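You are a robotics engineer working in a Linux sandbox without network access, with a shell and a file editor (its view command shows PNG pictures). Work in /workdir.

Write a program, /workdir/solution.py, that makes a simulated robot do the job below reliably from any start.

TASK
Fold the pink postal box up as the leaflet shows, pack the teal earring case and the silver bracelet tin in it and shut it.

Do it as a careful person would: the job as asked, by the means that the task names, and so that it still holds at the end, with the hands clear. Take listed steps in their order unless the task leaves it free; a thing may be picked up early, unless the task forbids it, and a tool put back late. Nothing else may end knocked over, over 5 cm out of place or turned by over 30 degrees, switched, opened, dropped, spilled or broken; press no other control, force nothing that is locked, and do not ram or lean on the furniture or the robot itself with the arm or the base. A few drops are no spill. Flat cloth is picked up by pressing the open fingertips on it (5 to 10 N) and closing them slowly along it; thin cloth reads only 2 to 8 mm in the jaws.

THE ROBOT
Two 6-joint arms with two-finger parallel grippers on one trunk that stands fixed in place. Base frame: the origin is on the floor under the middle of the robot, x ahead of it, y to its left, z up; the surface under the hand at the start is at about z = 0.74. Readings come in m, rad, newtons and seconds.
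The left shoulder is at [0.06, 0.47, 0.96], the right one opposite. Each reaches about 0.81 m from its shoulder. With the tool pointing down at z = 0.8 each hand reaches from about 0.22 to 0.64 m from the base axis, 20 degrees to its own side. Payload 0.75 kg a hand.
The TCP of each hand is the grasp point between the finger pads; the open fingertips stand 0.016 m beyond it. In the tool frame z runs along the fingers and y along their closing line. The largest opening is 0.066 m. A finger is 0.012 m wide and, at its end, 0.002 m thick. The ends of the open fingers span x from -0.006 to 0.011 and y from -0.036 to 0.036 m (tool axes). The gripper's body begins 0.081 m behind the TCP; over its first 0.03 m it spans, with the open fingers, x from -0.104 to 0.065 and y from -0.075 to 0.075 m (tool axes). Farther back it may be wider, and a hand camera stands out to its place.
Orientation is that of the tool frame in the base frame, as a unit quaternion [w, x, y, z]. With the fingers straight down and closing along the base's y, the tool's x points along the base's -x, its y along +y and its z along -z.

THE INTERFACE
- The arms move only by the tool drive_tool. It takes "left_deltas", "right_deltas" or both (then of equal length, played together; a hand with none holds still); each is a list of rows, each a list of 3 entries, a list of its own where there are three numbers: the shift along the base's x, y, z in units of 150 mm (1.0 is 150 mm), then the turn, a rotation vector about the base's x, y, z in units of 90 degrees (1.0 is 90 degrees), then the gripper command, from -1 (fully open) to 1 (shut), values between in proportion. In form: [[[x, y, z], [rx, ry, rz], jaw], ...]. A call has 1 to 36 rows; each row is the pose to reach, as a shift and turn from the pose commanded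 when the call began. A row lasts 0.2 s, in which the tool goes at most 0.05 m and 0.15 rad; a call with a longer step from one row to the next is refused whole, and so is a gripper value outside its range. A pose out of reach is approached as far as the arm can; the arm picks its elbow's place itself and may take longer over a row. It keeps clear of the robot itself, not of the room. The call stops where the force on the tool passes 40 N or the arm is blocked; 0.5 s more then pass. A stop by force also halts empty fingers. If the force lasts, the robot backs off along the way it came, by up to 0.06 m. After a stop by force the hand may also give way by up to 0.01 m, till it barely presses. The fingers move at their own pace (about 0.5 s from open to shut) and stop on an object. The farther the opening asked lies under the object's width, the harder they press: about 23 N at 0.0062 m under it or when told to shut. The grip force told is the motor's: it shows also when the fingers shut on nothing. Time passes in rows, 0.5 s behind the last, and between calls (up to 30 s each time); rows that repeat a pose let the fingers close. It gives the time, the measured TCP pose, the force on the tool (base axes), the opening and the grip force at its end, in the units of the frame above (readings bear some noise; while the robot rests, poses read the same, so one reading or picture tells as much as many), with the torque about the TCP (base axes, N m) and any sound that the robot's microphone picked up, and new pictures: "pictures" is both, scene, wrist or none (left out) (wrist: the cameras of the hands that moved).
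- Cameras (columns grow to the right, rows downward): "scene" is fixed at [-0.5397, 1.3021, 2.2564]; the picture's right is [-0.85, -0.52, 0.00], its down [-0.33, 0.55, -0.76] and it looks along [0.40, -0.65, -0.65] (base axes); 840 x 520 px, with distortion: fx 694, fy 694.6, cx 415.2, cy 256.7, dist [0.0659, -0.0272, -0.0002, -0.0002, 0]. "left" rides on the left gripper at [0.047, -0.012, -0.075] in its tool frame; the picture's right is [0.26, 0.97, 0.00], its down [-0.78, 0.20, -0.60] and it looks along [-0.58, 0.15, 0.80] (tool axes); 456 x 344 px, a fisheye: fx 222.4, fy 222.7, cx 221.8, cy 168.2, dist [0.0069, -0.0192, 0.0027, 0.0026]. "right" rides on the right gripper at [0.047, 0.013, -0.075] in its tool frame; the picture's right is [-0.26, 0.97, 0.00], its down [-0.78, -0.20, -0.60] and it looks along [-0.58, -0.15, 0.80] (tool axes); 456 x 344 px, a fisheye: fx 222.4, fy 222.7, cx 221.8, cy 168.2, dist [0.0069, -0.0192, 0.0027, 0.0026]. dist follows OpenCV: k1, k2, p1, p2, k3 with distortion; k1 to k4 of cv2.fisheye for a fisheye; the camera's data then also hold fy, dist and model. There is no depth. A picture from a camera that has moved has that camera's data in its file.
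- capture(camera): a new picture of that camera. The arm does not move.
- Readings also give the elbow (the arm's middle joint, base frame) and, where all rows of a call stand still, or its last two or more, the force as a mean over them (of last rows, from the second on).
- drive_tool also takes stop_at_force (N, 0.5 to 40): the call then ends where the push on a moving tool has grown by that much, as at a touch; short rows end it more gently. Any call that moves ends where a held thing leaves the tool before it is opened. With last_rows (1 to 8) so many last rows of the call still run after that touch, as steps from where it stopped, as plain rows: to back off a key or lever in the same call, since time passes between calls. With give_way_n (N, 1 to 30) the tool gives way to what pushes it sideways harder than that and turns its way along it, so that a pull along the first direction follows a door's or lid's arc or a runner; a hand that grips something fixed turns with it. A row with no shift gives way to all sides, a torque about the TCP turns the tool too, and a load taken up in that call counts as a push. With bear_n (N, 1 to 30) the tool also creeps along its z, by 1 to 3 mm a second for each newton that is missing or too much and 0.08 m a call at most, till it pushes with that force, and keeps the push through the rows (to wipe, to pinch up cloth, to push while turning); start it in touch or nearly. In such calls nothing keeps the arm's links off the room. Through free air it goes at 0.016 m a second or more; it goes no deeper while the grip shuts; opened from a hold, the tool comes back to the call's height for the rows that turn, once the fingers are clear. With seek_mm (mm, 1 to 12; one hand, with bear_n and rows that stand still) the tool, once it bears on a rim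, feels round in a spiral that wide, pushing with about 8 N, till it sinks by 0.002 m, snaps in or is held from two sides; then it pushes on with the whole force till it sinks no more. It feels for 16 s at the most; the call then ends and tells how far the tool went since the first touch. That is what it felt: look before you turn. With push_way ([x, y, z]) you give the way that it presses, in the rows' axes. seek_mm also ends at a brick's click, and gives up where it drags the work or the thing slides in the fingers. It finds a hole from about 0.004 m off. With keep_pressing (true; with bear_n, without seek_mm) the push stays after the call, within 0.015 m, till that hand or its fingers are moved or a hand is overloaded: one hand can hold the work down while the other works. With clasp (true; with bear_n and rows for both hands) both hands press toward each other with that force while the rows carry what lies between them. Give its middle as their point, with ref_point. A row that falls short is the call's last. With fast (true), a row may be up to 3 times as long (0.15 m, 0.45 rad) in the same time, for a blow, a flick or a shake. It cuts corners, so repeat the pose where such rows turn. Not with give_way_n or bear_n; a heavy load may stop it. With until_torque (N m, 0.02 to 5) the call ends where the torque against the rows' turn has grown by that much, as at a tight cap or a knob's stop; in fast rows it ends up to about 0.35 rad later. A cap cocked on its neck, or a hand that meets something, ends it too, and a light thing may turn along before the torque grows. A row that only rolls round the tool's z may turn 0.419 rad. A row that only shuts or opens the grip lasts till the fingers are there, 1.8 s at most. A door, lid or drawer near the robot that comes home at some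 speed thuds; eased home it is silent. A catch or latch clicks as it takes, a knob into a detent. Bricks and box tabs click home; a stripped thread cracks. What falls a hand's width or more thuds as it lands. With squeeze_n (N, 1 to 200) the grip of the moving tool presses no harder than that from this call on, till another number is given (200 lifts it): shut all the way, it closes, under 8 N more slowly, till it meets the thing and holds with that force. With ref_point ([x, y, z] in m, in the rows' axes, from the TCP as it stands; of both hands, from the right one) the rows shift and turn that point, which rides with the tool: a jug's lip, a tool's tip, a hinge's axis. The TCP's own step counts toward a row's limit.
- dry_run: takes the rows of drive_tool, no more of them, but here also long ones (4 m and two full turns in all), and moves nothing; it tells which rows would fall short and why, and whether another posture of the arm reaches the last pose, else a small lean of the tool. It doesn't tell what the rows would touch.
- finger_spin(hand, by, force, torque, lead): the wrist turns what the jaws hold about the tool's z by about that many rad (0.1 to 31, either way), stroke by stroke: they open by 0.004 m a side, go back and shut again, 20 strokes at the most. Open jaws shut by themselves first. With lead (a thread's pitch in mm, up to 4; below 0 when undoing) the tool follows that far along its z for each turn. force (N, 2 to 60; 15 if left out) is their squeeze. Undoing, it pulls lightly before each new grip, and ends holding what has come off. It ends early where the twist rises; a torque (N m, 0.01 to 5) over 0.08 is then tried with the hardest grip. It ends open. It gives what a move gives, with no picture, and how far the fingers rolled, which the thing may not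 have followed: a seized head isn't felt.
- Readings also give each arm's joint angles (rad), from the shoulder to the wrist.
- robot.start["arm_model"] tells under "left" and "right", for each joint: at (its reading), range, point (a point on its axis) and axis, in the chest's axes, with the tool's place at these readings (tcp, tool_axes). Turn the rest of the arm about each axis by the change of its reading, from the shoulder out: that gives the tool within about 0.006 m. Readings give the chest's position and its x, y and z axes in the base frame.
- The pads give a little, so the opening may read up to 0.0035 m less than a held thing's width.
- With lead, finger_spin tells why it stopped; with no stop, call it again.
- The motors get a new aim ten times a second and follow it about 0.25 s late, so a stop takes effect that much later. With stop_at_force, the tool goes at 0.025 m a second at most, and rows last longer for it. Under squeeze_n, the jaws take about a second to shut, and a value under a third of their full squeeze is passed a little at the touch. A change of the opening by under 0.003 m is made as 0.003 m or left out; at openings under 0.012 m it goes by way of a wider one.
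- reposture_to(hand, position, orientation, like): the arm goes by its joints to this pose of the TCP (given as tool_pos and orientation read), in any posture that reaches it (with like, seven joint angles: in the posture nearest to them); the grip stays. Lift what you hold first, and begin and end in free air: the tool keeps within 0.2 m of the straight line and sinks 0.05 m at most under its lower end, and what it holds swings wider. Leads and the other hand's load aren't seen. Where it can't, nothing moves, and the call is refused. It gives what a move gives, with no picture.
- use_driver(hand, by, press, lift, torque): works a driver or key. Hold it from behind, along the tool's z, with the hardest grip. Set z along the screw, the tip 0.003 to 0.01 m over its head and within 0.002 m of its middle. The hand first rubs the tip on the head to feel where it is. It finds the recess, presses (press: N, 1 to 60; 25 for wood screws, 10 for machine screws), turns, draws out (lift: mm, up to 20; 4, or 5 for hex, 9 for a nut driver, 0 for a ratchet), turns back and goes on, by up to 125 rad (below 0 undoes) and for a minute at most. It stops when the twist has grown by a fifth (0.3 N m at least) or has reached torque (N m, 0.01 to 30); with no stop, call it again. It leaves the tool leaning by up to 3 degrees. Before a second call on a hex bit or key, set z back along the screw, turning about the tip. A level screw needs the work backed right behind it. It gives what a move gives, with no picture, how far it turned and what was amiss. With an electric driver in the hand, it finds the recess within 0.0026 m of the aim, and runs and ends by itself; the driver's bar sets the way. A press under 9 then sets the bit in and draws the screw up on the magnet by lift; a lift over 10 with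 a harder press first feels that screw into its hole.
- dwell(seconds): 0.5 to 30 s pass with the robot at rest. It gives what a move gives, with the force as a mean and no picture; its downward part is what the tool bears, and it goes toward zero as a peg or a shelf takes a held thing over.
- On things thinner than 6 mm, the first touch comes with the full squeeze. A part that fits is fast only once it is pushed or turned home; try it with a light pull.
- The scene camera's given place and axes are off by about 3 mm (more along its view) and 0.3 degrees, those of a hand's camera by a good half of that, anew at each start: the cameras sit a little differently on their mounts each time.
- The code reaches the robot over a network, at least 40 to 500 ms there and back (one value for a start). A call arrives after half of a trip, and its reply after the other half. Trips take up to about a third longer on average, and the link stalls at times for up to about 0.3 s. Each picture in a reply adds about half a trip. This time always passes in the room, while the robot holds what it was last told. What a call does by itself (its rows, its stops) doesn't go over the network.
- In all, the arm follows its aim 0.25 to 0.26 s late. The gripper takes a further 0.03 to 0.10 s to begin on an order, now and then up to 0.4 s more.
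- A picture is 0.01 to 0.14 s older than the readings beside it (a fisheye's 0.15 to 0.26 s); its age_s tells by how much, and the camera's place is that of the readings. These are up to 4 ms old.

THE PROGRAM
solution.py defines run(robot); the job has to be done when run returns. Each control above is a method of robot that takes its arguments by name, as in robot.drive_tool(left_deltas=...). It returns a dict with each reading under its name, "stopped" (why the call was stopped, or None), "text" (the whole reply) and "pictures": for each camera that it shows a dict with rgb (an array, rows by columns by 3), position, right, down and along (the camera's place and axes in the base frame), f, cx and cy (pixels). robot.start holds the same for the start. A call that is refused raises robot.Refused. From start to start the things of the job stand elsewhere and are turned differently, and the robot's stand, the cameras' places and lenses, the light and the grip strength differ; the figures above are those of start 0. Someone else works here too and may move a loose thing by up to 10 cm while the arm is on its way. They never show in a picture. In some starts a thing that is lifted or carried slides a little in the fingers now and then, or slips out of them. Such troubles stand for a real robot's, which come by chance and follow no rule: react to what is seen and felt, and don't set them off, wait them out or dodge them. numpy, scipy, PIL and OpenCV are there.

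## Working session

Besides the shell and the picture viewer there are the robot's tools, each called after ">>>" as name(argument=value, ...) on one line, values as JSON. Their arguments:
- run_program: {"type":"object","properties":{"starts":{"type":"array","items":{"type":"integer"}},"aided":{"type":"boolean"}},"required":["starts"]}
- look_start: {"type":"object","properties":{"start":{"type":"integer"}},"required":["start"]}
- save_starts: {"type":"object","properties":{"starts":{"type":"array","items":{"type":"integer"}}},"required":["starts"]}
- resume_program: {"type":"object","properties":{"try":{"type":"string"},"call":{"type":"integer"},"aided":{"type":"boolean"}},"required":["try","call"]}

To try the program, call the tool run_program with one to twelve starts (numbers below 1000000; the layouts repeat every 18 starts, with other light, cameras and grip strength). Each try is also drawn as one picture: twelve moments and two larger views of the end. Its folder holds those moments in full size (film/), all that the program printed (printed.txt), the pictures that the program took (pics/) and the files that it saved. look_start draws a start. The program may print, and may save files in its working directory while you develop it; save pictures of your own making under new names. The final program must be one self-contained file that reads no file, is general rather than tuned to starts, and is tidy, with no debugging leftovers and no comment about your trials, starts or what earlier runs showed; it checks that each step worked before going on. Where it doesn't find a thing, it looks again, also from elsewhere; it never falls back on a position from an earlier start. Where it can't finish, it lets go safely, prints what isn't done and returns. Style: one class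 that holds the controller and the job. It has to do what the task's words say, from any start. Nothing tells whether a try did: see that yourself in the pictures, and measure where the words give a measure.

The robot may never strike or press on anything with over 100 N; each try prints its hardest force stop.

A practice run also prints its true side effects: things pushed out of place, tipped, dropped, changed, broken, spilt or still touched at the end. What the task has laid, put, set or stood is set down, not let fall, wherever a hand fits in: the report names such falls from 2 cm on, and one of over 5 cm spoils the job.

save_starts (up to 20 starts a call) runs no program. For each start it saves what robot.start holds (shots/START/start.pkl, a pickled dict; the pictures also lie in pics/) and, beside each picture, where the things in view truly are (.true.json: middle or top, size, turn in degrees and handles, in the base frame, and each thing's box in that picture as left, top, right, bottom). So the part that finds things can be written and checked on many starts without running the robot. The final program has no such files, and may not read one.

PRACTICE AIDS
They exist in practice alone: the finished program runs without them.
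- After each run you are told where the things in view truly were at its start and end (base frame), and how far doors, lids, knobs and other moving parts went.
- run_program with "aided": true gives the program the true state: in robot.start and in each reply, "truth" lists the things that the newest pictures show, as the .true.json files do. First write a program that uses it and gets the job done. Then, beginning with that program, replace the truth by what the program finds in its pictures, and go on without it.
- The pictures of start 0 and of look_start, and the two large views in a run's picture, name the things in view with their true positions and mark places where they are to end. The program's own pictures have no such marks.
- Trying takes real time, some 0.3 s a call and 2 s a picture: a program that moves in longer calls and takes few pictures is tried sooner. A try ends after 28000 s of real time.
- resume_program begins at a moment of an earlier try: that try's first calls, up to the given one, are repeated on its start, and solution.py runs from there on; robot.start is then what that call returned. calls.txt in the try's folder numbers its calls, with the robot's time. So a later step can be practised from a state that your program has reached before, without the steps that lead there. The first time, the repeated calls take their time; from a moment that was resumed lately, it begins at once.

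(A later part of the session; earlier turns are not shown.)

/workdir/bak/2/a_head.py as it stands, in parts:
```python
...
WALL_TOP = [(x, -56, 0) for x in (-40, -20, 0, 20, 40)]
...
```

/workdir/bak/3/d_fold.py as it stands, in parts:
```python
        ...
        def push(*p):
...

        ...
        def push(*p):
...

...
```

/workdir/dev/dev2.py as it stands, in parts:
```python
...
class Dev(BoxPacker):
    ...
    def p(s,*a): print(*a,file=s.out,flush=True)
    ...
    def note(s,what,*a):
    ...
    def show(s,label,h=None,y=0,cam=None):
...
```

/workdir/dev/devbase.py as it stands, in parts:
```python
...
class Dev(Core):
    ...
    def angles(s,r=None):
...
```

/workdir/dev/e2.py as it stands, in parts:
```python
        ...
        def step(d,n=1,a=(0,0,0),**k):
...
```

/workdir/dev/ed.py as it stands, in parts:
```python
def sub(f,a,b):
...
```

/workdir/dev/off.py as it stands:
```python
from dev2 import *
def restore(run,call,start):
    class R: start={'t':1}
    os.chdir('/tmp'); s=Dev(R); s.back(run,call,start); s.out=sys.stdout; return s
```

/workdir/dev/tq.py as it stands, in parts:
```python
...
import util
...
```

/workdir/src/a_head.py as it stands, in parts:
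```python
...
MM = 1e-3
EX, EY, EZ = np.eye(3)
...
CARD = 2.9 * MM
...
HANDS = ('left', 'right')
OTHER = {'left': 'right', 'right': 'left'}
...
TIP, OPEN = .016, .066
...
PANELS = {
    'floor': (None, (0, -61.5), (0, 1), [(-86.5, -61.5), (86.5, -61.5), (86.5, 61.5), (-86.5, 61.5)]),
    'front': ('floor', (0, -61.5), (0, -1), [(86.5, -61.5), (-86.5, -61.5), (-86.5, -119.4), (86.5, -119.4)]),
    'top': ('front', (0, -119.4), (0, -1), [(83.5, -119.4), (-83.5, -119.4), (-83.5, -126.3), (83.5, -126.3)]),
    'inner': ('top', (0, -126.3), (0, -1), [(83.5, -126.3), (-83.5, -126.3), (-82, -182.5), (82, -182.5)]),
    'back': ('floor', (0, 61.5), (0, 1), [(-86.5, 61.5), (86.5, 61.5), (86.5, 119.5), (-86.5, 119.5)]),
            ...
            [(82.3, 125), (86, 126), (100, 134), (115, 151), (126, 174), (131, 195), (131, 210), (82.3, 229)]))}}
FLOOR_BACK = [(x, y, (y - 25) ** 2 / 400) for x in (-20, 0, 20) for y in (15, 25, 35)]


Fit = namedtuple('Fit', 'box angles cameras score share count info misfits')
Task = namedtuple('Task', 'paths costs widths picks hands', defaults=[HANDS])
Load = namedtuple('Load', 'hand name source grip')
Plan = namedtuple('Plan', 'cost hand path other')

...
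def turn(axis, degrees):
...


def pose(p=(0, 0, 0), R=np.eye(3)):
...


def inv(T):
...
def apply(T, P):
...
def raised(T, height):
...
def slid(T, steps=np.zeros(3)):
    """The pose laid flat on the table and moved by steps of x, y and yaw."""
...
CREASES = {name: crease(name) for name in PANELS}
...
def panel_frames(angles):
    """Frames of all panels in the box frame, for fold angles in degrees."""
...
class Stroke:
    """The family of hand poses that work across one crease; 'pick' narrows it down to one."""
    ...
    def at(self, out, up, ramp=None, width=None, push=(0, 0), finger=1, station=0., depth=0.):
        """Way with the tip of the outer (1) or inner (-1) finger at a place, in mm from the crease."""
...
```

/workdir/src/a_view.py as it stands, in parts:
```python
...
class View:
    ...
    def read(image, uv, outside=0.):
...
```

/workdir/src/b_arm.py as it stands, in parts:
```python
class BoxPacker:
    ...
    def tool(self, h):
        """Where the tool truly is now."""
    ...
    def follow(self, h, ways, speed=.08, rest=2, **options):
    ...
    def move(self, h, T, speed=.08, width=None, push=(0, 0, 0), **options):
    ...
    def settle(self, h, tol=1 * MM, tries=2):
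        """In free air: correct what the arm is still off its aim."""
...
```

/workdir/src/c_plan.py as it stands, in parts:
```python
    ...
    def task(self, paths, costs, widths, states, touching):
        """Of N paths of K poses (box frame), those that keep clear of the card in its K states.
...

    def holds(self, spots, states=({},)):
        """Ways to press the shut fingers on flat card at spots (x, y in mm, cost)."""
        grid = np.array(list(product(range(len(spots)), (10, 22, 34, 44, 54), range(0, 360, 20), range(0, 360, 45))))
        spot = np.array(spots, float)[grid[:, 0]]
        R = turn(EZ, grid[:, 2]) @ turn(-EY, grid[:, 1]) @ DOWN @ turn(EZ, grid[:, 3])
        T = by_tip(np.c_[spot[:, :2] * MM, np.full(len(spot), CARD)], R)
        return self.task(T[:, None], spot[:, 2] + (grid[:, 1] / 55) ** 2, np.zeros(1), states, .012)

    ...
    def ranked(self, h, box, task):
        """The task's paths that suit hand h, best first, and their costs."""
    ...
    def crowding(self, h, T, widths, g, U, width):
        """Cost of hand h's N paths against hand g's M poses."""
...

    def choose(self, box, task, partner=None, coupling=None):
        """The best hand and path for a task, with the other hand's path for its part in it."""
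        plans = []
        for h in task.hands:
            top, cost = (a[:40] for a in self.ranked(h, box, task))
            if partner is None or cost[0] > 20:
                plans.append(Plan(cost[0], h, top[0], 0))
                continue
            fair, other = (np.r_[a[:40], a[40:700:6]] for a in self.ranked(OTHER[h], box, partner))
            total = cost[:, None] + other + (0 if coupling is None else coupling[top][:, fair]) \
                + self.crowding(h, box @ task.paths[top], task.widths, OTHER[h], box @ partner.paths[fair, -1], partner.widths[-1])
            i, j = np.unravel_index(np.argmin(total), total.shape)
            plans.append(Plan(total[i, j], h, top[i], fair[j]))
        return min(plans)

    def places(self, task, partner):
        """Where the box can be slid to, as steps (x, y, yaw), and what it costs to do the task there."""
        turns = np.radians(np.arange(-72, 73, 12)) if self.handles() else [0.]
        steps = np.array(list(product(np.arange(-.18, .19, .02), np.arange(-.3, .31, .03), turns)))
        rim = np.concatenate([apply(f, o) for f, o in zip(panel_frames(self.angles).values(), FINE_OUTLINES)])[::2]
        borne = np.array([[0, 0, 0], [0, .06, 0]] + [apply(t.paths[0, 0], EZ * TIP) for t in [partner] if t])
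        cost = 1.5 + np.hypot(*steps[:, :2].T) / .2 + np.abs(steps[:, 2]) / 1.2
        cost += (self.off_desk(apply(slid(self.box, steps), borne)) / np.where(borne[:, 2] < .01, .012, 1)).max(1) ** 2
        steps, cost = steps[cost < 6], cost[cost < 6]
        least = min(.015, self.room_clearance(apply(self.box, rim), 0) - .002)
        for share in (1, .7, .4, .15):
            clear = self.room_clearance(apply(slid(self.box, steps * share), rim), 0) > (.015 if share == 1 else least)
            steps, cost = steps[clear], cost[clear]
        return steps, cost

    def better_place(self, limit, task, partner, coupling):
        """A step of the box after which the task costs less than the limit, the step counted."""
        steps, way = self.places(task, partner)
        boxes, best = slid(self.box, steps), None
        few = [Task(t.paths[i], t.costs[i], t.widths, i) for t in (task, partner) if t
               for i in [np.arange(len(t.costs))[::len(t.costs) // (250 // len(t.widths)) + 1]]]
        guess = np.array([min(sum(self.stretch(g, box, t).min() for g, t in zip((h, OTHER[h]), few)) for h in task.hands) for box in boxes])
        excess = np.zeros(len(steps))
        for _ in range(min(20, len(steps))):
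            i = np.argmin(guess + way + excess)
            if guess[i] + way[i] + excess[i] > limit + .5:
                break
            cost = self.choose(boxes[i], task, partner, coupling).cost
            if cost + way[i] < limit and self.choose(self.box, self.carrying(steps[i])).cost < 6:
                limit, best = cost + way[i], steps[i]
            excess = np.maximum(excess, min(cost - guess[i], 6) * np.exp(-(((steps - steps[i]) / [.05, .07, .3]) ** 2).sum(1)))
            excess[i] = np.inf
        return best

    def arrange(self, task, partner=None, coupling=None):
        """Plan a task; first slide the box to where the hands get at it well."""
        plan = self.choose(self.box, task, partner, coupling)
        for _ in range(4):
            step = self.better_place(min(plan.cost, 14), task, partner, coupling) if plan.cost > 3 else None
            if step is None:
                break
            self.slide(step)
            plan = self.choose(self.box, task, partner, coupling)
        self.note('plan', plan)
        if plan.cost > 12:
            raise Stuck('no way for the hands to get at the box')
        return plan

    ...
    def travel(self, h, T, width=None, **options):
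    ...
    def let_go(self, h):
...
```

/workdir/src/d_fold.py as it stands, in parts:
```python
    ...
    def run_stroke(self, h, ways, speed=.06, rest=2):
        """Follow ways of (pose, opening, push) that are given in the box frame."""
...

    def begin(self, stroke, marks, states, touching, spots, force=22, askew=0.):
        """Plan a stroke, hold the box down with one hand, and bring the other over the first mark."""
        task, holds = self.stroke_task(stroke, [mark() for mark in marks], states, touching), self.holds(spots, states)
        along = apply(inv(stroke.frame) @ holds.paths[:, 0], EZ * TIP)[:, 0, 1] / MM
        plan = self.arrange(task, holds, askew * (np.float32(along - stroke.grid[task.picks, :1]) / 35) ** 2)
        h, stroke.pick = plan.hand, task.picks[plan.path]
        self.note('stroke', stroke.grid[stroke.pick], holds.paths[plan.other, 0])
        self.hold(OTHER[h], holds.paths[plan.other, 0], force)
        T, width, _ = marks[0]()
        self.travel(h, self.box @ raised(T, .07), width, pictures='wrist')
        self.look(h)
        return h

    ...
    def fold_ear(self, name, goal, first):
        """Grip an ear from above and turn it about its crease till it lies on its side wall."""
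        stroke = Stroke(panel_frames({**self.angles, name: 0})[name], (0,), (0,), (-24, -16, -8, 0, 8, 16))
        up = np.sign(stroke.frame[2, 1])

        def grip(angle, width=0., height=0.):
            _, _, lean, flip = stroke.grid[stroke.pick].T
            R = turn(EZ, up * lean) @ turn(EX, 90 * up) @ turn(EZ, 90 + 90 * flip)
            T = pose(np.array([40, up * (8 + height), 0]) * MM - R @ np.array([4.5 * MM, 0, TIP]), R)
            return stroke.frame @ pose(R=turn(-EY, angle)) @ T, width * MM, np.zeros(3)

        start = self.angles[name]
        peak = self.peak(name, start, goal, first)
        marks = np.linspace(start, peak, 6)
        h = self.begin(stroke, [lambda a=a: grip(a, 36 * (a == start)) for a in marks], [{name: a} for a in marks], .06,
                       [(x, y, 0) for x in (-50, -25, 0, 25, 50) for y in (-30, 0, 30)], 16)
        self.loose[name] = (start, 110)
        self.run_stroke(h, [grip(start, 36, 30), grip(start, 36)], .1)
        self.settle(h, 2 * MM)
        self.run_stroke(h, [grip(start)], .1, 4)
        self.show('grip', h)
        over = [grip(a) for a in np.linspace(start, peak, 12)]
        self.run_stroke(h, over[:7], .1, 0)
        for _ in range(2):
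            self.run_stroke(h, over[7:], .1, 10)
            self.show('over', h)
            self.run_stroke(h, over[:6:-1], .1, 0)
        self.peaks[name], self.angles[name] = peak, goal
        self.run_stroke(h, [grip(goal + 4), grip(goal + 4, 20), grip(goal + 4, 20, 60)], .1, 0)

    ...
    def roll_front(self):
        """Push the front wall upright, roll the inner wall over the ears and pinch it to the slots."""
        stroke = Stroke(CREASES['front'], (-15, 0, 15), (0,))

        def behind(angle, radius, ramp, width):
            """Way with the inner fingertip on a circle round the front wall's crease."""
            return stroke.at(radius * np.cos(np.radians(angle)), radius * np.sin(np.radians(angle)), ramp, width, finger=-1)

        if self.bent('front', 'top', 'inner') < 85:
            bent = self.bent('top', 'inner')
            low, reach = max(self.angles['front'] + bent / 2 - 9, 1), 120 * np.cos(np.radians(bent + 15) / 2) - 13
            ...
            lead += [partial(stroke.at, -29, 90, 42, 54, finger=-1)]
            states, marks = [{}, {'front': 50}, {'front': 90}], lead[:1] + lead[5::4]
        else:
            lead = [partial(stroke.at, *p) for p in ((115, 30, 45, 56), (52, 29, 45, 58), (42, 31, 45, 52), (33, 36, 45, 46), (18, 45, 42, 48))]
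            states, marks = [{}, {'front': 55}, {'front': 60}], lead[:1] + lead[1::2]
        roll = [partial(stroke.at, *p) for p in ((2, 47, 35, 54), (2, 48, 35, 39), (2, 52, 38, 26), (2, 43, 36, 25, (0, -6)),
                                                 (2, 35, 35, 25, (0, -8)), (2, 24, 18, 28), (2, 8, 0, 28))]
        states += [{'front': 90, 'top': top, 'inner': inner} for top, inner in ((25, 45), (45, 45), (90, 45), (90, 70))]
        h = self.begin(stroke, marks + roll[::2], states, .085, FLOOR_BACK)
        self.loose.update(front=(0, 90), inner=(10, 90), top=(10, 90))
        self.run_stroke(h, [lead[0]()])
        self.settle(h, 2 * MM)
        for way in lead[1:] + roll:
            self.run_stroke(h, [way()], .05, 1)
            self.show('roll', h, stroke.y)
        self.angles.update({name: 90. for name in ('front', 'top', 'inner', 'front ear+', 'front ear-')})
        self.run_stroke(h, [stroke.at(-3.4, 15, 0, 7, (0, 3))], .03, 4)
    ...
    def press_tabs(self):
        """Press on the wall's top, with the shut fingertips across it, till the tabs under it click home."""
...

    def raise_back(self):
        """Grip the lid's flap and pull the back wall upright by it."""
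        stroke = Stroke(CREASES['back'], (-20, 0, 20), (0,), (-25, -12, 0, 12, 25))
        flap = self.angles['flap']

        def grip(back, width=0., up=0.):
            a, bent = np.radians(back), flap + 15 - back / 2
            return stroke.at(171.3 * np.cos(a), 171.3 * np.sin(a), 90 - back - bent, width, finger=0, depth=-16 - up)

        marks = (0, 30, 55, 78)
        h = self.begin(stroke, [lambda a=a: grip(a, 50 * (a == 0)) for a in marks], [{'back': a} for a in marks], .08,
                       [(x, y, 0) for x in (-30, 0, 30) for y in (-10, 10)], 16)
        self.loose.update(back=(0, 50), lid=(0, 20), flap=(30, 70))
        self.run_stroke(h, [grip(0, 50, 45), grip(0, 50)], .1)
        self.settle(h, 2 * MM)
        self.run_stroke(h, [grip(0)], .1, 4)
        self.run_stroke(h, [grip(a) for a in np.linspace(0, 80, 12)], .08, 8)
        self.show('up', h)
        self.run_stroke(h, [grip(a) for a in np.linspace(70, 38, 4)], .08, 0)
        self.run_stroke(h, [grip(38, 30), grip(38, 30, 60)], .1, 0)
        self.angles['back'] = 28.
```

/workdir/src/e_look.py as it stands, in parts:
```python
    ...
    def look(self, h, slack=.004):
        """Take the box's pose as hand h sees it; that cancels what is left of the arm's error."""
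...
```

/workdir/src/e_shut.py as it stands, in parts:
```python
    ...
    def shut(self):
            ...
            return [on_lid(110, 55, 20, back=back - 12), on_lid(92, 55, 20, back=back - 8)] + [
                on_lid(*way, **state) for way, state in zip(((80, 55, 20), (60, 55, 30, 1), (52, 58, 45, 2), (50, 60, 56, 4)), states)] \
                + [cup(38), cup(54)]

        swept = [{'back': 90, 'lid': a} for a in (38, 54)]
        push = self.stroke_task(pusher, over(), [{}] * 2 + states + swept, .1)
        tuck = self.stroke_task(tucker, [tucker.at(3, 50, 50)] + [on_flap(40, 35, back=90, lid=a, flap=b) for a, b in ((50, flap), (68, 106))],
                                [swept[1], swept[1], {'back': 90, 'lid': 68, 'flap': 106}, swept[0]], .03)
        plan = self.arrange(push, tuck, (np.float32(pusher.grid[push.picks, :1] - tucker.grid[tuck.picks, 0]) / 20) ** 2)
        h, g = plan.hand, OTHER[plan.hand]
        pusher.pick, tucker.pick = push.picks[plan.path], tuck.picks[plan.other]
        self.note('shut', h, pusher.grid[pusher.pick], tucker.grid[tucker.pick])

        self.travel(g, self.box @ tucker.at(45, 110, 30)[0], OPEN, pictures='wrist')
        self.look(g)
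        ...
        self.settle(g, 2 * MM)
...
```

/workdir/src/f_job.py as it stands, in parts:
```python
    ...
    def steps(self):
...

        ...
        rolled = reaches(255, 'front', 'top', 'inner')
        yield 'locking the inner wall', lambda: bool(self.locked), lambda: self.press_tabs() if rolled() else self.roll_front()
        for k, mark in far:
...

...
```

>>> resume_program(try="071_start2", call=235, aided=true)

```text
start 2: the program ran to its end; ended at 873 s after 99 calls; force stops 0; side effects: none; picture: runs/076_start2/film.png
truly, at the start (base frame, m): pink postal box middle [0.432, 0.089, 0.741], turned -164.0 degrees; teal earring case middle [0.324, -0.427, 0.757], turned -34.0 degrees; pink postal box inside top [0.432, 0.087, 0.743], turned -164.0 degrees; silver bracelet tin middle [0.381, -0.358, 0.757], turned -40.0 degrees; pink postal box right side middle [0.321, 0.057, 0.741], turned to -0.0 degrees (shut 90.0, open 0.0); pink postal box right back ear middle [0.345, -0.027, 0.741], turned to 0.0 degrees (shut 90.0, open 0.0); grey order pad middle [0.353, -0.392, 0.744], turned -40.0 degrees; pink postal box right front ear middle [0.297, 0.141, 0.741], turned to -0.0 degrees (shut 90.0, open 0.0); pink postal box right lid wing middle [0.382, -0.112, 0.741], turned to 0.0 degrees (shut 90.0, open 0.0); pink postal box back wall middle [0.457, 0.001, 0.741], turned to -0.0 degrees (shut 90.0, open 0.0); pink postal box front wall middle [0.407, 0.176, 0.741], turned to -0.0 degrees (shut 90.0, open 0.0); pink postal box lid middle [0.48, -0.081, 0.741], turned to -0.0 degrees (shut 90.0, open 0.0); pink postal box wall top middle [0.398, 0.207, 0.741], turned to -0.0 degrees (shut 90.0, open 0.0);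 pink postal box lid flap middle [0.503, -0.158, 0.741], turned to -0.0 degrees (shut 90.0, open 0.0); pink postal box inner wall middle [0.389, 0.238, 0.741], turned to -0.0 degrees (shut 90.0, open 0.0); pink postal box left side middle [0.543, 0.121, 0.741], turned to -0.0 degrees (shut 90.0, open 0.0)
truly, at the end (base frame, m): pink postal box middle [0.383, 0.058, 0.741], turned -175.0 degrees; teal earring case middle [0.324, -0.427, 0.757], turned -34.0 degrees; pink postal box inside top [0.383, 0.056, 0.743], turned -175.0 degrees; silver bracelet tin middle [0.381, -0.358, 0.757], turned -40.0 degrees; pink postal box inner wall middle [0.376, 0.13, 0.807], turned to 70.8 degrees (shut 90.0, open 0.0); pink postal box right side middle [0.296, 0.05, 0.771], turned to 88.7 degrees (shut 90.0, open 0.0); pink postal box wall top middle [0.374, 0.155, 0.791], turned to 30.9 degrees (shut 90.0, open 0.0); pink postal box right front ear middle [0.32, 0.111, 0.771], turned to 89.3 degrees (shut 90.0, open 0.0); pink postal box right back ear middle [0.331, -0.006, 0.771], turned to 89.2 degrees (shut 90.0, open 0.0); pink postal box front wall middle [0.375, 0.137, 0.764], turned to 51.7 degrees (shut 90.0, open 0.0); pink postal box left front ear middle [0.436, 0.122, 0.772], turned to 88.8 degrees (shut 90.0, open 0.0); pink postal box back wall middle [0.391, -0.033, 0.742], turned to 0.1 degrees (shut 90.0, open 0.0); pink postal box left side middle [0.471, 0.066, 0.771], turned to 86.4 degrees (shut 90.0, open 0.0); pink postal box left back ear middle [0.447, 0.005, 0.772], turned to 89.3 degrees (shut 90.0, open 0.0); pink postal box right lid wing middle [0.297, -0.13, 0.742], turned to 0.1 degrees (shut 90.0, open 0.0); pink postal box lid middle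 [0.399, -0.118, 0.742], turned to -0.1 degrees (shut 90.0, open 0.0)
truly, parts that move: pink postal box right side turns from 90 (shut) to 0 (open) degrees: -0 at the start, -0 to 89.2 on the way, 88.7 at the end; pink postal box right back ear turns from 90 (shut) to 0 (open) degrees: 0 at the start, 0 to 90.2 on the way, 89.2 at the end; pink postal box right front ear turns from 90 (shut) to 0 (open) degrees: -0 at the start, -0 to 105.1 on the way, 89.3 at the end; pink postal box right lid wing turns from 90 (shut) to 0 (open) degrees: 0 at the start, 0 to 0.1 on the way, 0.1 at the end; pink postal box back wall turns from 90 (shut) to 0 (open) degrees: -0 at the start, -0 to 1.6 on the way, 0.1 at the end; pink postal box front wall turns from 90 (shut) to 0 (open) degrees: -0 at the start, -0.1 to 90.9 on the way, 51.7 at the end; pink postal box lid turns from 90 (shut) to 0 (open) degrees: -0 at the start, -0.2 to -0 on the way, -0.1 at the end; pink postal box wall top turns from 90 (shut) to 0 (open) degrees: -0 at the start, -0 to 73 on the way, 30.9 at the end
STUCK locking the inner wall did not work
```

```bash
cd /workdir; grep -v "look\|wary" runs/076_start2/detail.txt | cut -c1-120 | sed -n 4,11p; cd dev; python3 tq.py 76 2 274 300 front,top,inner,'front ear+','front ear-','side+','side-' l | cut -c1-120
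```

```text
edge #247 [-0.9  0.6] 9
    lift  #249 box -4,-0,-0,-0.3 top=27 inner=34 eF-=90 | l -11.2,-150.5,53.2 F 5,-10,3 w66
  inspect #257  sh 0.85 n 266 err -2,2,0,-0.4 top=9(7) inner=9(11)
== locking the inner wall #257 t=736 real=22
plan left 1.4 at 0.39,0.06,184
  stroke -15,0,-30,1 hold 0,34 z 0.1,-0.6,-0.8
  inspect #298  sh 0.82 n 471 err -3,2,0,-0.8 front=51(52) top=50(32)! inner=50(68)!
== locking the inner wall #298 t=807 real=61
274 t770.5 82.0 18.4 22.6 89.0 89.9 88.7 83.3 box 1,-1 | l -18.0,-64.9,85.1 w54 F 8,-6,1 
275 t771.6 90.4 19.2 23.6 90.0 91.3 88.7 83.3 box 1,-1 | l -16.7,-52.1,77.6 w54 F 7,-6,4 
276 t772.8 90.5 32.5 32.6 90.1 92.7 88.7 83.3 box 1,-1 | l -17.3,-43.3,67.2 w54 F 8,-8,4 
277 t773.8 90.5 31.9 31.2 92.4 92.6 88.5 83.3 box 1,-1 | l -17.6,-46.4,67.8 w39 F -7,6,1 
278 t774.7 90.5 28.2 26.6 92.4 92.2 88.4 83.3 box 1,-1 | l -18.3,-51.6,69.3 w26 F -9,5,2 
279 t776.2 90.4 52.2 32.9 90.4 95.2 88.4 83.7 box 1,-1 | l -18.5,-50.7,57.9 w26 F 4,-4,12 
280 t777.2 90.9 59.5 41.4 105.1 96.8 88.1 84.7 box 1,-1 | l -18.8,-50.8,53.8 w25 F 9,-8,21 
281 t779.0 90.5 60.1 77.4 92.9 93.1 88.3 86.3 box 1,-0 | l -20.1,-48.5,40.5 w27 F 5,-5,8 
282 t780.6 88.6 73.0 86.9 89.5 89.5 88.3 87.9 box 1,-0 | l -18.2,-48.6,15.5 w27 F 8,-8,5 
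283 t782.4 90.0 68.4 111.6 89.6 89.6 88.5 88.3 box 0,-0 | l -18.6,-56.3,15.2 w8 F -2,0,-6 
284 t784.5 90.2 65.2 114.7 89.7 89.7 88.5 88.2 box 2,-1 | l -13.0,-56.6,24.4 w8 F 4,-0,-9 
285 t785.9 90.2 65.1 114.7 89.8 89.8 88.5 88.2 box 2,-1 | l -13.1,-57.3,21.5 w8 F 7,-4,2 
286 t787.3 90.2 65.1 114.7 89.8 89.8 88.5 88.2 box 2,-1 | l -13.1,-57.3,21.4 w8 F -1,3,9 
287 t788.6 90.3 65.1 114.7 89.9 89.9 88.5 88.2 box 2,-1 | l -13.2,-57.2,21.4 w8 F 5,-4,14 
288 t790.2 90.3 65.2 114.6 89.9 89.9 88.5 88.2 box 2,-1 | l -13.4,-57.2,21.4 w8 F -0,1,18 
289 t791.6 90.3 65.3 114.6 89.9 89.9 88.5 88.2 box 2,-1 | l -13.5,-57.2,21.4 w8 F 0,1,21 
290 t793.0 90.3 65.5 114.4 89.9 89.9 88.5 88.2 box 2,-1 | l -13.6,-57.1,21.4 w8 F 10,-5,26 
291 t794.3 90.3 66.4 113.5 89.9 89.9 88.5 88.2 box 2,-1 | l -14.1,-57.3,20.5 w8 F 13,-11,30 
292 t795.3 90.2 65.9 114.0 89.7 89.7 88.5 88.2 box 2,-1 | l -13.5,-57.1,21.1 w8 F 3,-1,-5 
293 t799.0 51.7 32.1 68.0 89.3 88.8 88.5 86.4 box 2,-1 | l -15.1,-122.4,130.5 w65 F 0,-1,-4 
294 t801.3 51.5 32.1 68.0 89.3 88.8 88.5 86.4 box 2,-0 | l -15.2,-122.4,131.0 w65 F 1,-0,-5 
295 t804.9 51.5 32.1 68.0 89.3 88.8 88.5 86.4 box 2,-0 | l -15.6,-121.9,131.7 w65 F -1,0,-3 
296 t807.1 51.5 32.1 68.0 89.3 88.8 88.5 86.4 box 2,-0 | l -52.8,-126.9,138.3 w65 F -6,2,-2 
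299 t815.6 51.5 32.1 68.0 89.3 88.8 88.5 86.4 box 4,-2 | l -50.9,-128.1,138.5 w65 F -2,1,-0 
300 t817.7 51.5 32.1 68.0 89.3 88.8 88.5 86.4 box 2,-2 | l -52.2,-129.0,135.8 w65 F -2,1,-1 
```

```bash
cd /workdir; cat > /tmp/e4.py <<'EOF'
from ed import sub
sub('a_head.py',"Task = namedtuple('Task', 'paths costs widths picks hands', defaults=[HANDS])","Task = namedtuple('Task', 'paths costs widths picks hands coupling', defaults=[HANDS, None])")
sub('a_head.py',"Plan = namedtuple('Plan', 'cost hand path other')","Plan = namedtuple('Plan', 'cost hand path others')")
sub('a_head.py',"for y in (15, 25, 35)]\n","for y in (15, 25, 35)]\nWALL_TOP = [(x, -56.5, 0) for x in (-65, -45, 45, 65)]\nROLLED = dict.fromkeys(('front', 'top', 'inner', 'side+', 'side-', 'front ear+', 'front ear-'), 89.6)\n")
sub('c_plan.py','''    def holds(self, spots, states=({},)):
        """Ways to press the shut fingers on flat card at spots (x, y in mm, cost)."""''','''    def holds(self, spots, states=({},), height=CARD):
        """Ways to press the shut fingers down on the card at spots (x, y in mm, cost)."""''')
sub('c_plan.py',"np.full(len(spot), CARD)]","np.full(len(spot), height)]")
s=open('/workdir/src/c_plan.py').read()
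a=s.index('    def choose('); b=s.index('    def places(')
s=s[:a]+'''    def choose(self, box, task, *partners):
        """The best hand and path for a task, with the other hand's paths for its parts in it."""
        plans = []
        for h in task.hands:
            (top, cost), g, others = (a[:40] for a in self.ranked(h, box, task)), OTHER[h], []
            for partner in partners if cost[0] < 20 else ():
                fair, other = (np.r_[a[:40], a[40:700:6]] for a in self.ranked(g, box, partner))
                total = other + (0 if partner.coupling is None else partner.coupling[top][:, fair]) \\
                    + self.crowding(h, box @ task.paths[top], task.widths, g, box @ partner.paths[fair, -1], partner.widths[-1])
                cost, others = cost + total.min(1), others + [fair[total.argmin(1)]]
            i = cost.argmin()
            plans.append(Plan(cost[i], h, top[i], [picks[i] for picks in others]))
        return min(plans)

'''+s[b:]
s=s.replace("def places(self, task, partner):","def places(self, partners):")
s=s.replace("for t in [partner] if t])","for t in partners[:1]])")
s=s.replace("def better_place(self, limit, task, partner, coupling):","def better_place(self, limit, task, partners):")
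s=s.replace("self.places(task, partner)","self.places(partners)")
s=s.replace("for t in (task, partner) if t\n","for t in (task, *partners)\n")
s=s.replace("for g, t in zip((h, OTHER[h]), few)) for h in task.hands) for box in boxes])","for g, t in zip((h, OTHER[h], OTHER[h]), few))\n                              for h in task.hands) for box in boxes])")
s=s.replace("self.choose(boxes[i], task, partner, coupling)","self.choose(boxes[i], task, *partners)")
s=s.replace("def arrange(self, task, partner=None, coupling=None):","def arrange(self, task, *partners):")
s=s.replace("self.choose(self.box, task, partner, coupling)","self.choose(self.box, task, *partners)")
s=s.replace("task, partner, coupling) if plan.cost > 3 else None","task, partners) if plan.cost > max(3, 1 + 2 * len(partners)) else None")
open('/workdir/src/c_plan.py','w').write(s)
sub('e_shut.py',"self.arrange(push, tuck, (np.float32(pusher.grid[push.picks, :1] - tucker.grid[tuck.picks, 0]) / 20) ** 2)","self.arrange(push, tuck._replace(coupling=((pusher.grid[push.picks, :1] - tucker.grid[tuck.picks, 0]) / 20) ** 2))")
sub('e_shut.py',"tuck.picks[plan.other]","tuck.picks[plan.others[0]]")
sub('d_fold.py','''    def begin(self, stroke, marks, states, touching, spots, force=22, askew=0.):
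        """Plan a stroke, hold the box down with one hand, and bring the other over the first mark."""''','''    def begin(self, stroke, marks, states, touching, spots, force=22, askew=0., later=()):
        """Plan a stroke, hold the box down with one hand, and bring the other over the first mark.
        The plan leaves room for the holding hand's later tasks."""''')
sub('d_fold.py',"plan = self.arrange(task, holds, askew * (np.float32(along - stroke.grid[task.picks, :1]) / 35) ** 2)","coupling = askew * (np.float32(along - stroke.grid[task.picks, :1]) / 35) ** 2\n        plan = self.arrange(task, holds._replace(coupling=coupling), *later)")
sub('d_fold.py',"self.note('stroke', stroke.grid[stroke.pick], holds.paths[plan.other, 0])","self.note('stroke', stroke.grid[stroke.pick], holds.paths[plan.others[0], 0])")
sub('d_fold.py',"holds.paths[plan.other, 0], force)","holds.paths[plan.others[0], 0], force)")
s=open('/workdir/src/d_fold.py').read()
a=s.index("        h = self.begin(stroke, marks + roll[::2]"); b=s.index('    def raise_back(')
s=s[:a]+'''        presses = self.holds(WALL_TOP, [ROLLED], .062)
        h = self.begin(stroke, marks + roll[::2], states, .085, FLOOR_BACK, later=[presses])
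        self.loose.update(front=(0, 90), inner=(10, 90), top=(10, 90))
        self.run_stroke(h, [lead[0]()])
        self.settle(h, 2 * MM)
        for way in lead[1:] + roll:
            self.run_stroke(h, [way()], .05, 1)
            self.show('roll', h, stroke.y)
        self.lock_tabs(h, stroke, presses)

    def pinch_front(self):
        """Take up an inner wall that stays rolled in but is not locked."""
        stroke, presses = Stroke(CREASES['front'], (-30, -15, 0, 15, 30), (0,)), self.holds(WALL_TOP, [ROLLED], .062)
        marks = [partial(stroke.at, 14, up, 0, 40) for up in (45, 10)]
        h = self.begin(stroke, marks, [{}, {}], .085, FLOOR_BACK, later=[presses])
        self.run_stroke(h, [mark() for mark in marks])
        self.lock_tabs(h, stroke, presses)

    def lock_tabs(self, h, stroke, presses):
        """Hand h pinches the inner wall lightly to the front wall; the other presses on their top till both tabs click."""
        g = OTHER[h]
        self.loose = {}
        self.angles.update(ROLLED)
        for width in (7, 0, 0):
            if self.now[h + '_grip_width'] > .0105:
                self.run_stroke(h, [stroke.at(2, 8, 0, 24), stroke.at(-3.4, 15, 0, width, (0, 3))], .03, 4)
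                self.show('pinch', h)
        self.run_stroke(h, [stroke.at(-3.4, 14, 0, 8)], .03, 3)
        self.show('pinch', h)
        if self.clicks < 2 and self.now[h + '_grip_width'] < .012:
            here = Task((inv(self.box) @ self.tool(h))[None, None], np.zeros(1), np.full(1, .01), None, [h])
            plan = self.choose(self.box, here, presses)
            U = presses.paths[plan.others[0], 0]
            self.note('stroke', [plan.cost], U)
            self.let_go(g)
            self.push[h] = -EZ / 2
            self.travel(g, raised(self.box @ U, .06), 0., pictures='wrist')
            self.look(g)
            for shift in (0, 2, -2):
                if self.clicks < 2:
                    self.bear_down(g, self.box @ pose(shift * MM * EY) @ U)
            self.move(g, raised(self.box @ U, .08))
        if self.clicks > 1:
            self.locked = ROLLED
        else:
            self.loose.update(front=(40, 90), inner=(10, 90), top=(10, 90))
            self.hold(g, self.spot_beside(h, FLOOR_BACK), 16) if False else None
        self.run_stroke(h, [stroke.at(*p) for p in ((4, 16, 0, 28), (4, 32, 2, 52), (6, 46, 19, 60), (30, 50, 40, 66), (70, 60, 40, 66), (90, 110, 30, 66))], .07, 0)

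    def bear_down(self, h, T):
        """Press harder and harder, till the tabs click, the finger slips off or the force nears the arm's limit."""
        self.move(h, raised(T, .008))
        self.settle(h)
        for force in range(6, 41, 5):
            self.move(h, T, .02, push=-force * EZ)
            self.show('pinch', h)
            if self.clicks > 1 or np.linalg.norm(self.now[h + '_contact_force']) > 30 or self.tool(h)[2, 3] < T[2, 3] - .007:
                break
        self.follow(h, [(raised(T, up), 0., np.zeros(3)) for up in (.002, .012)], .05)

'''+s[b:]
s=s.replace("            self.hold(g, self.spot_beside(h, FLOOR_BACK), 16) if False else None\n","")
s=s.replace("""pinch it to the slots.\"\"\"
        stroke = Stroke(CREASES['front'], (-15, 0, 15), (0,))""","""pinch it to the slots.\"\"\"
        stroke = Stroke(CREASES['front'], (-30, -15, 0, 15, 30), (0,))""")
# ears: the side is held back while the ear turns, and drawn in before it is let go
s=s.replace('''        def grip(angle, width=0., height=0.):
            _, _, lean, flip''','''        def grip(angle, width=0., height=0., side=self.angles[wall]):
            _, _, lean, flip''')
s=s.replace("return stroke.frame @ pose(R=turn(-EY, angle)) @ T, width * MM, np.zeros(3)","return panel_frames({wall: side, name: angle})[name] @ T, width * MM, np.zeros(3)")
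s=s.replace('''        stroke = Stroke(panel_frames({**self.angles, name: 0})[name], (0,), (0,), (-24, -16, -8, 0, 8, 16))''','''        wall = PANELS[name][0]
        stroke = Stroke(panel_frames({**self.angles, name: 0})[name], (0,), (0,), (-24, -16, -8, 0, 8, 16))''')
s=s.replace("over = [grip(a) for a in np.linspace(start, peak, 12)]","over = [grip(a, side=min(self.angles[wall], 88)) for a in np.linspace(start, peak, 12)]")
s=s.replace("self.run_stroke(h, [grip(goal + 4), grip(goal + 4, 20), grip(goal + 4, 20, 60)], .1, 0)","self.run_stroke(h, [grip(goal + 4, side=93)], .1)\n        self.run_stroke(h, [grip(goal + 4, 20, up, 91) for up in (0, 60)], .1, 0)")
open('/workdir/src/d_fold.py','w').write(s)
sub('f_job.py',"self.press_tabs() if rolled()","self.pinch_front() if rolled()")
EOF
PYTHONPATH=dev python3 /tmp/e4.py; grep -n "plan.other\b\|coupling" src/* | cut -c1-140; cd dev; cat > q.py <<'EOF'
from off import *
class Done(Exception): pass
for run,call,start in ((71,235,2),(71,217,0),(71,217,10),(71,196,4)):
    s=restore(run,call,start); s.angles.update(top=9,inner=9)
    def slide(step): print('  slide',step.round(2)); s.box=slid(s.box,step)
    def hold(*a): raise Done
    s.slide=slide; s.hold=hold
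    oa=s.arrange
    def arr(task,*p):
        print('before',s.choose(s.box,task,*p).cost, 'single',s.choose(s.box,task,p[0]).cost)
        plan=oa(task,*p); U=p[1].paths[plan.others[1],0]; print('  press',apply(U,EZ*TIP)*1e3,U[:3,2],U[:3,0]); return plan
    s.arrange=arr
    t=time.time()
    try: s.roll_front()
    except Done: print('  time',round(time.time()-t,1))
EOF
python3 q.py
```

```text
src/a_head.py:71:Task = namedtuple('Task', 'paths costs widths picks hands coupling', defaults=[HANDS, None])
src/c_plan.py:73:                total = other + (0 if partner.coupling is None else partner.coupling[top][:, fair]) \
src/d_fold.py:19:        coupling = askew * (np.float32(along - stroke.grid[task.picks, :1]) / 35) ** 2
src/d_fold.py:20:        plan = self.arrange(task, holds._replace(coupling=coupling), *later)
src/e_shut.py:42:        plan = self.arrange(push, tuck._replace(coupling=((pusher.grid[push.picks, :1] - tucker.grid[tuck.picks, 0]) / 20) 
before 2.417027353854828 single 2.257027353854828
plan left 2.4 at 0.39,0.06,184
  press [ 61.103 -54.25   62.   ] [-0.187 -0.324 -0.927] [ 0.866 -0.5   -0.   ]
  stroke -15,0,-30,1 hold 19,15 z -0.3,-0.2,-0.9
  time 1.3
before 3.468055773900655 single 3.3077856138220256
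plan left 3.5 at 0.37,0.03,180
  press [ 62.107 -53.053  62.   ] [-0.287 -0.241 -0.927] [ 0.643 -0.766 -0.   ]
  stroke -30,0,-15,1 hold 20,34 z 0.3,-0.6,-0.7
  time 1.3
before 11.98826276797765 single 4.651796388320806
  slide [-0.04  0.03  0.42]
plan left 1.7 at 0.34,0.11,183
  press [ 60.855 -63.679  67.591] [-0.28  -0.484 -0.829] [ 0.415  0.718 -0.559]
  stroke -30,0,-15,1 hold 1,28 z 0.1,-0.7,-0.7
  time 3.0
before 7.30288590860707 single 4.198607839012284
  slide [-0.06  0.03  0.42]
plan left 2.1 at 0.31,0.08,186
  press [ 60.377 -64.508  65.736] [-0.187 -0.324 -0.927] [ 0.464  0.803 -0.375]
  stroke -15,0,-30,1 hold 1,28 z 0.1,-0.7,-0.7
  time 4.2
```

>>> resume_program(try="071_start2", call=235, aided=true)

```text
start 2: the program ran to its end; ended at 822 s after 65 calls; force stops 0; side effects: none; picture: runs/077_start2/film.png
truly, at the start (base frame, m): pink postal box middle [0.432, 0.089, 0.741], turned -164.0 degrees; teal earring case middle [0.324, -0.427, 0.757], turned -34.0 degrees; pink postal box inside top [0.432, 0.087, 0.743], turned -164.0 degrees; silver bracelet tin middle [0.381, -0.358, 0.757], turned -40.0 degrees; pink postal box right side middle [0.321, 0.057, 0.741], turned to -0.0 degrees (shut 90.0, open 0.0); pink postal box right back ear middle [0.345, -0.027, 0.741], turned to 0.0 degrees (shut 90.0, open 0.0); grey order pad middle [0.353, -0.392, 0.744], turned -40.0 degrees; pink postal box right front ear middle [0.297, 0.141, 0.741], turned to -0.0 degrees (shut 90.0, open 0.0); pink postal box right lid wing middle [0.382, -0.112, 0.741], turned to 0.0 degrees (shut 90.0, open 0.0); pink postal box back wall middle [0.457, 0.001, 0.741], turned to -0.0 degrees (shut 90.0, open 0.0); pink postal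 box front wall middle [0.407, 0.176, 0.741], turned to -0.0 degrees (shut 90.0, open 0.0); pink postal box lid middle [0.48, -0.081, 0.741], turned to -0.0 degrees (shut 90.0, open 0.0); pink postal box wall top middle [0.398, 0.207, 0.741], turned to -0.0 degrees (shut 90.0, open 0.0); pink postal box lid flap middle [0.503, -0.158, 0.741], turned to -0.0 degrees (shut 90.0, open 0.0); pink postal box inner wall middle [0.389, 0.238, 0.741], turned to -0.0 degrees (shut 90.0, open 0.0); pink postal box left side middle [0.543, 0.121, 0.741], turned to -0.0 degrees (shut 90.0, open 0.0)
truly, at the end (base frame, m): pink postal box middle [0.39, 0.056, 0.742], turned -175.0 degrees; teal earring case middle [0.324, -0.427, 0.757], turned -34.0 degrees; pink postal box inside top [0.39, 0.055, 0.743], turned -175.0 degrees; silver bracelet tin middle [0.381, -0.358, 0.757], turned -40.0 degrees; pink postal box right lid wing middle [0.302, -0.131, 0.742], turned to 0.1 degrees (shut 90.0, open 0.0); pink postal box lid middle [0.405, -0.119, 0.742], turned to 0.1 degrees (shut 90.0, open 0.0); pink postal box right back ear middle [0.338, -0.007, 0.771], turned to 89.0 degrees (shut 90.0, open 0.0); pink postal box wall top middle [0.385, 0.115, 0.8], turned to 80.1 degrees (shut 90.0, open 0.0); pink postal box back wall middle [0.397, -0.034, 0.742], turned to -0.1 degrees (shut 90.0, open 0.0); pink postal box lid flap middle [0.411, -0.2, 0.742], turned to 0.0 degrees (shut 90.0, open 0.0); pink postal box left back ear middle [0.452, 0.003, 0.771], turned to 89.7 degrees (shut 90.0, open 0.0); pink postal box inner wall middle [0.385, 0.111, 0.772], turned to 99.1 degrees (shut 90.0, open 0.0); pink postal box front wall middle [0.385, 0.118, 0.771], turned to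 89.6 degrees (shut 90.0, open 0.0); pink postal box left side middle [0.477, 0.064, 0.771], turned to 88.8 degrees (shut 90.0, open 0.0); pink postal box right side middle [0.304, 0.049, 0.771], turned to 90.0 degrees (shut 90.0, open 0.0); pink postal box left lid wing middle [0.507, -0.113, 0.742], turned to 0.3 degrees (shut 90.0, open 0.0)
truly, parts that move: pink postal box right side turns from 90 (shut) to 0 (open) degrees: -0 at the start, -0 to 90.6 on the way, 90 at the end; pink postal box right back ear turns from 90 (shut) to 0 (open) degrees: 0 at the start, 0 to 96.8 on the way, 89 at the end; pink postal box right front ear turns from 90 (shut) to 0 (open) degrees: -0 at the start, -0 to 93.1 on the way, 89.6 at the end; pink postal box right lid wing turns from 90 (shut) to 0 (open) degrees: 0 at the start, 0 to 0.1 on the way, 0.1 at the end; pink postal box back wall turns from 90 (shut) to 0 (open) degrees: -0 at the start, -0.7 to 0.2 on the way, -0.1 at the end; pink postal box front wall turns from 90 (shut) to 0 (open) degrees: -0 at the start, -0.1 to 90.5 on the way, 89.6 at the end; pink postal box lid turns from 90 (shut) to 0 (open) degrees: -0 at the start, -0.2 to 0.1 on the way, 0.1 at the end; pink postal box wall top turns from 90 (shut) to 0 (open) degrees: -0 at the start, -0 to 97.4 on the way, 80.1 at the end
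```

```bash
cd /workdir; ls; ls runs | tail -20; wc -l src/*; cat solution.py; grep -v "look\|wary" runs/077_start2/detail.txt | head -80
```

```text
bak
d.sh
dev
e.sh
pics
runs
shots
snaps
solution.py
src
start0
062_start10
062_start4
063_start1
064_start1
065_start10
066_start10
067_start1
068_start1
069_start1
070_start1
071_start0
071_start10
071_start2
071_start4
072_start2
073_start2
074_start2
075_start2
076_start2
077_start2
  215 src/a_head.py
  185 src/a_view.py
   41 src/a_wmatch.py
  205 src/b_arm.py
  181 src/c_plan.py
  266 src/d_fold.py
  219 src/e_look.py
  139 src/e_pack.py
  108 src/e_shut.py
   85 src/f_job.py
    4 src/z_run.py
 1648 total
import sys; sys.path.insert(0,'/workdir/dev')
from dev2 import *
def job(s):
    s.quiet=('lift','pinch'); s.auto((71,0,217),(71,10,217),(71,2,235),(71,4,196))
    s.go(6,7,2)
def run(robot): main(robot,job)
== lifting the inner wall #235 t=688 real=0
plan left 0.1 at 0.39,0.06,184
  stroke -8,10,0,1 hold -9,26 z -0.1,-0.1,-1.0
edge #247 [-1.4  0.6] 9
    lift  #249 box -4,-1,-0,-0.2 top=26 inner=37 eF-=90 | l -13.0,-148.6,53.8 F 5,-10,4 w66
  inspect #258  sh 0.79 n 268 err -3,2,0,-0.3 top=10(7) inner=10(13) eB+=88(97)! eB-=90(99)!
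== locking the inner wall #258 t=743 real=25
plan left 1.8 at 0.39,0.06,185
  stroke -30,0,-15,1 hold 1,28 z 0.1,-0.7,-0.7
  stroke 0 hold 69,-59 z -0.2,-0.3,-0.9
   >> 292 heard: click, click
  inspect #300  sh 0.83 n 424 err -4,2,0,-0.7 top=90(80)! inner=90(99)!
END 300 t 821.3 real 67
```

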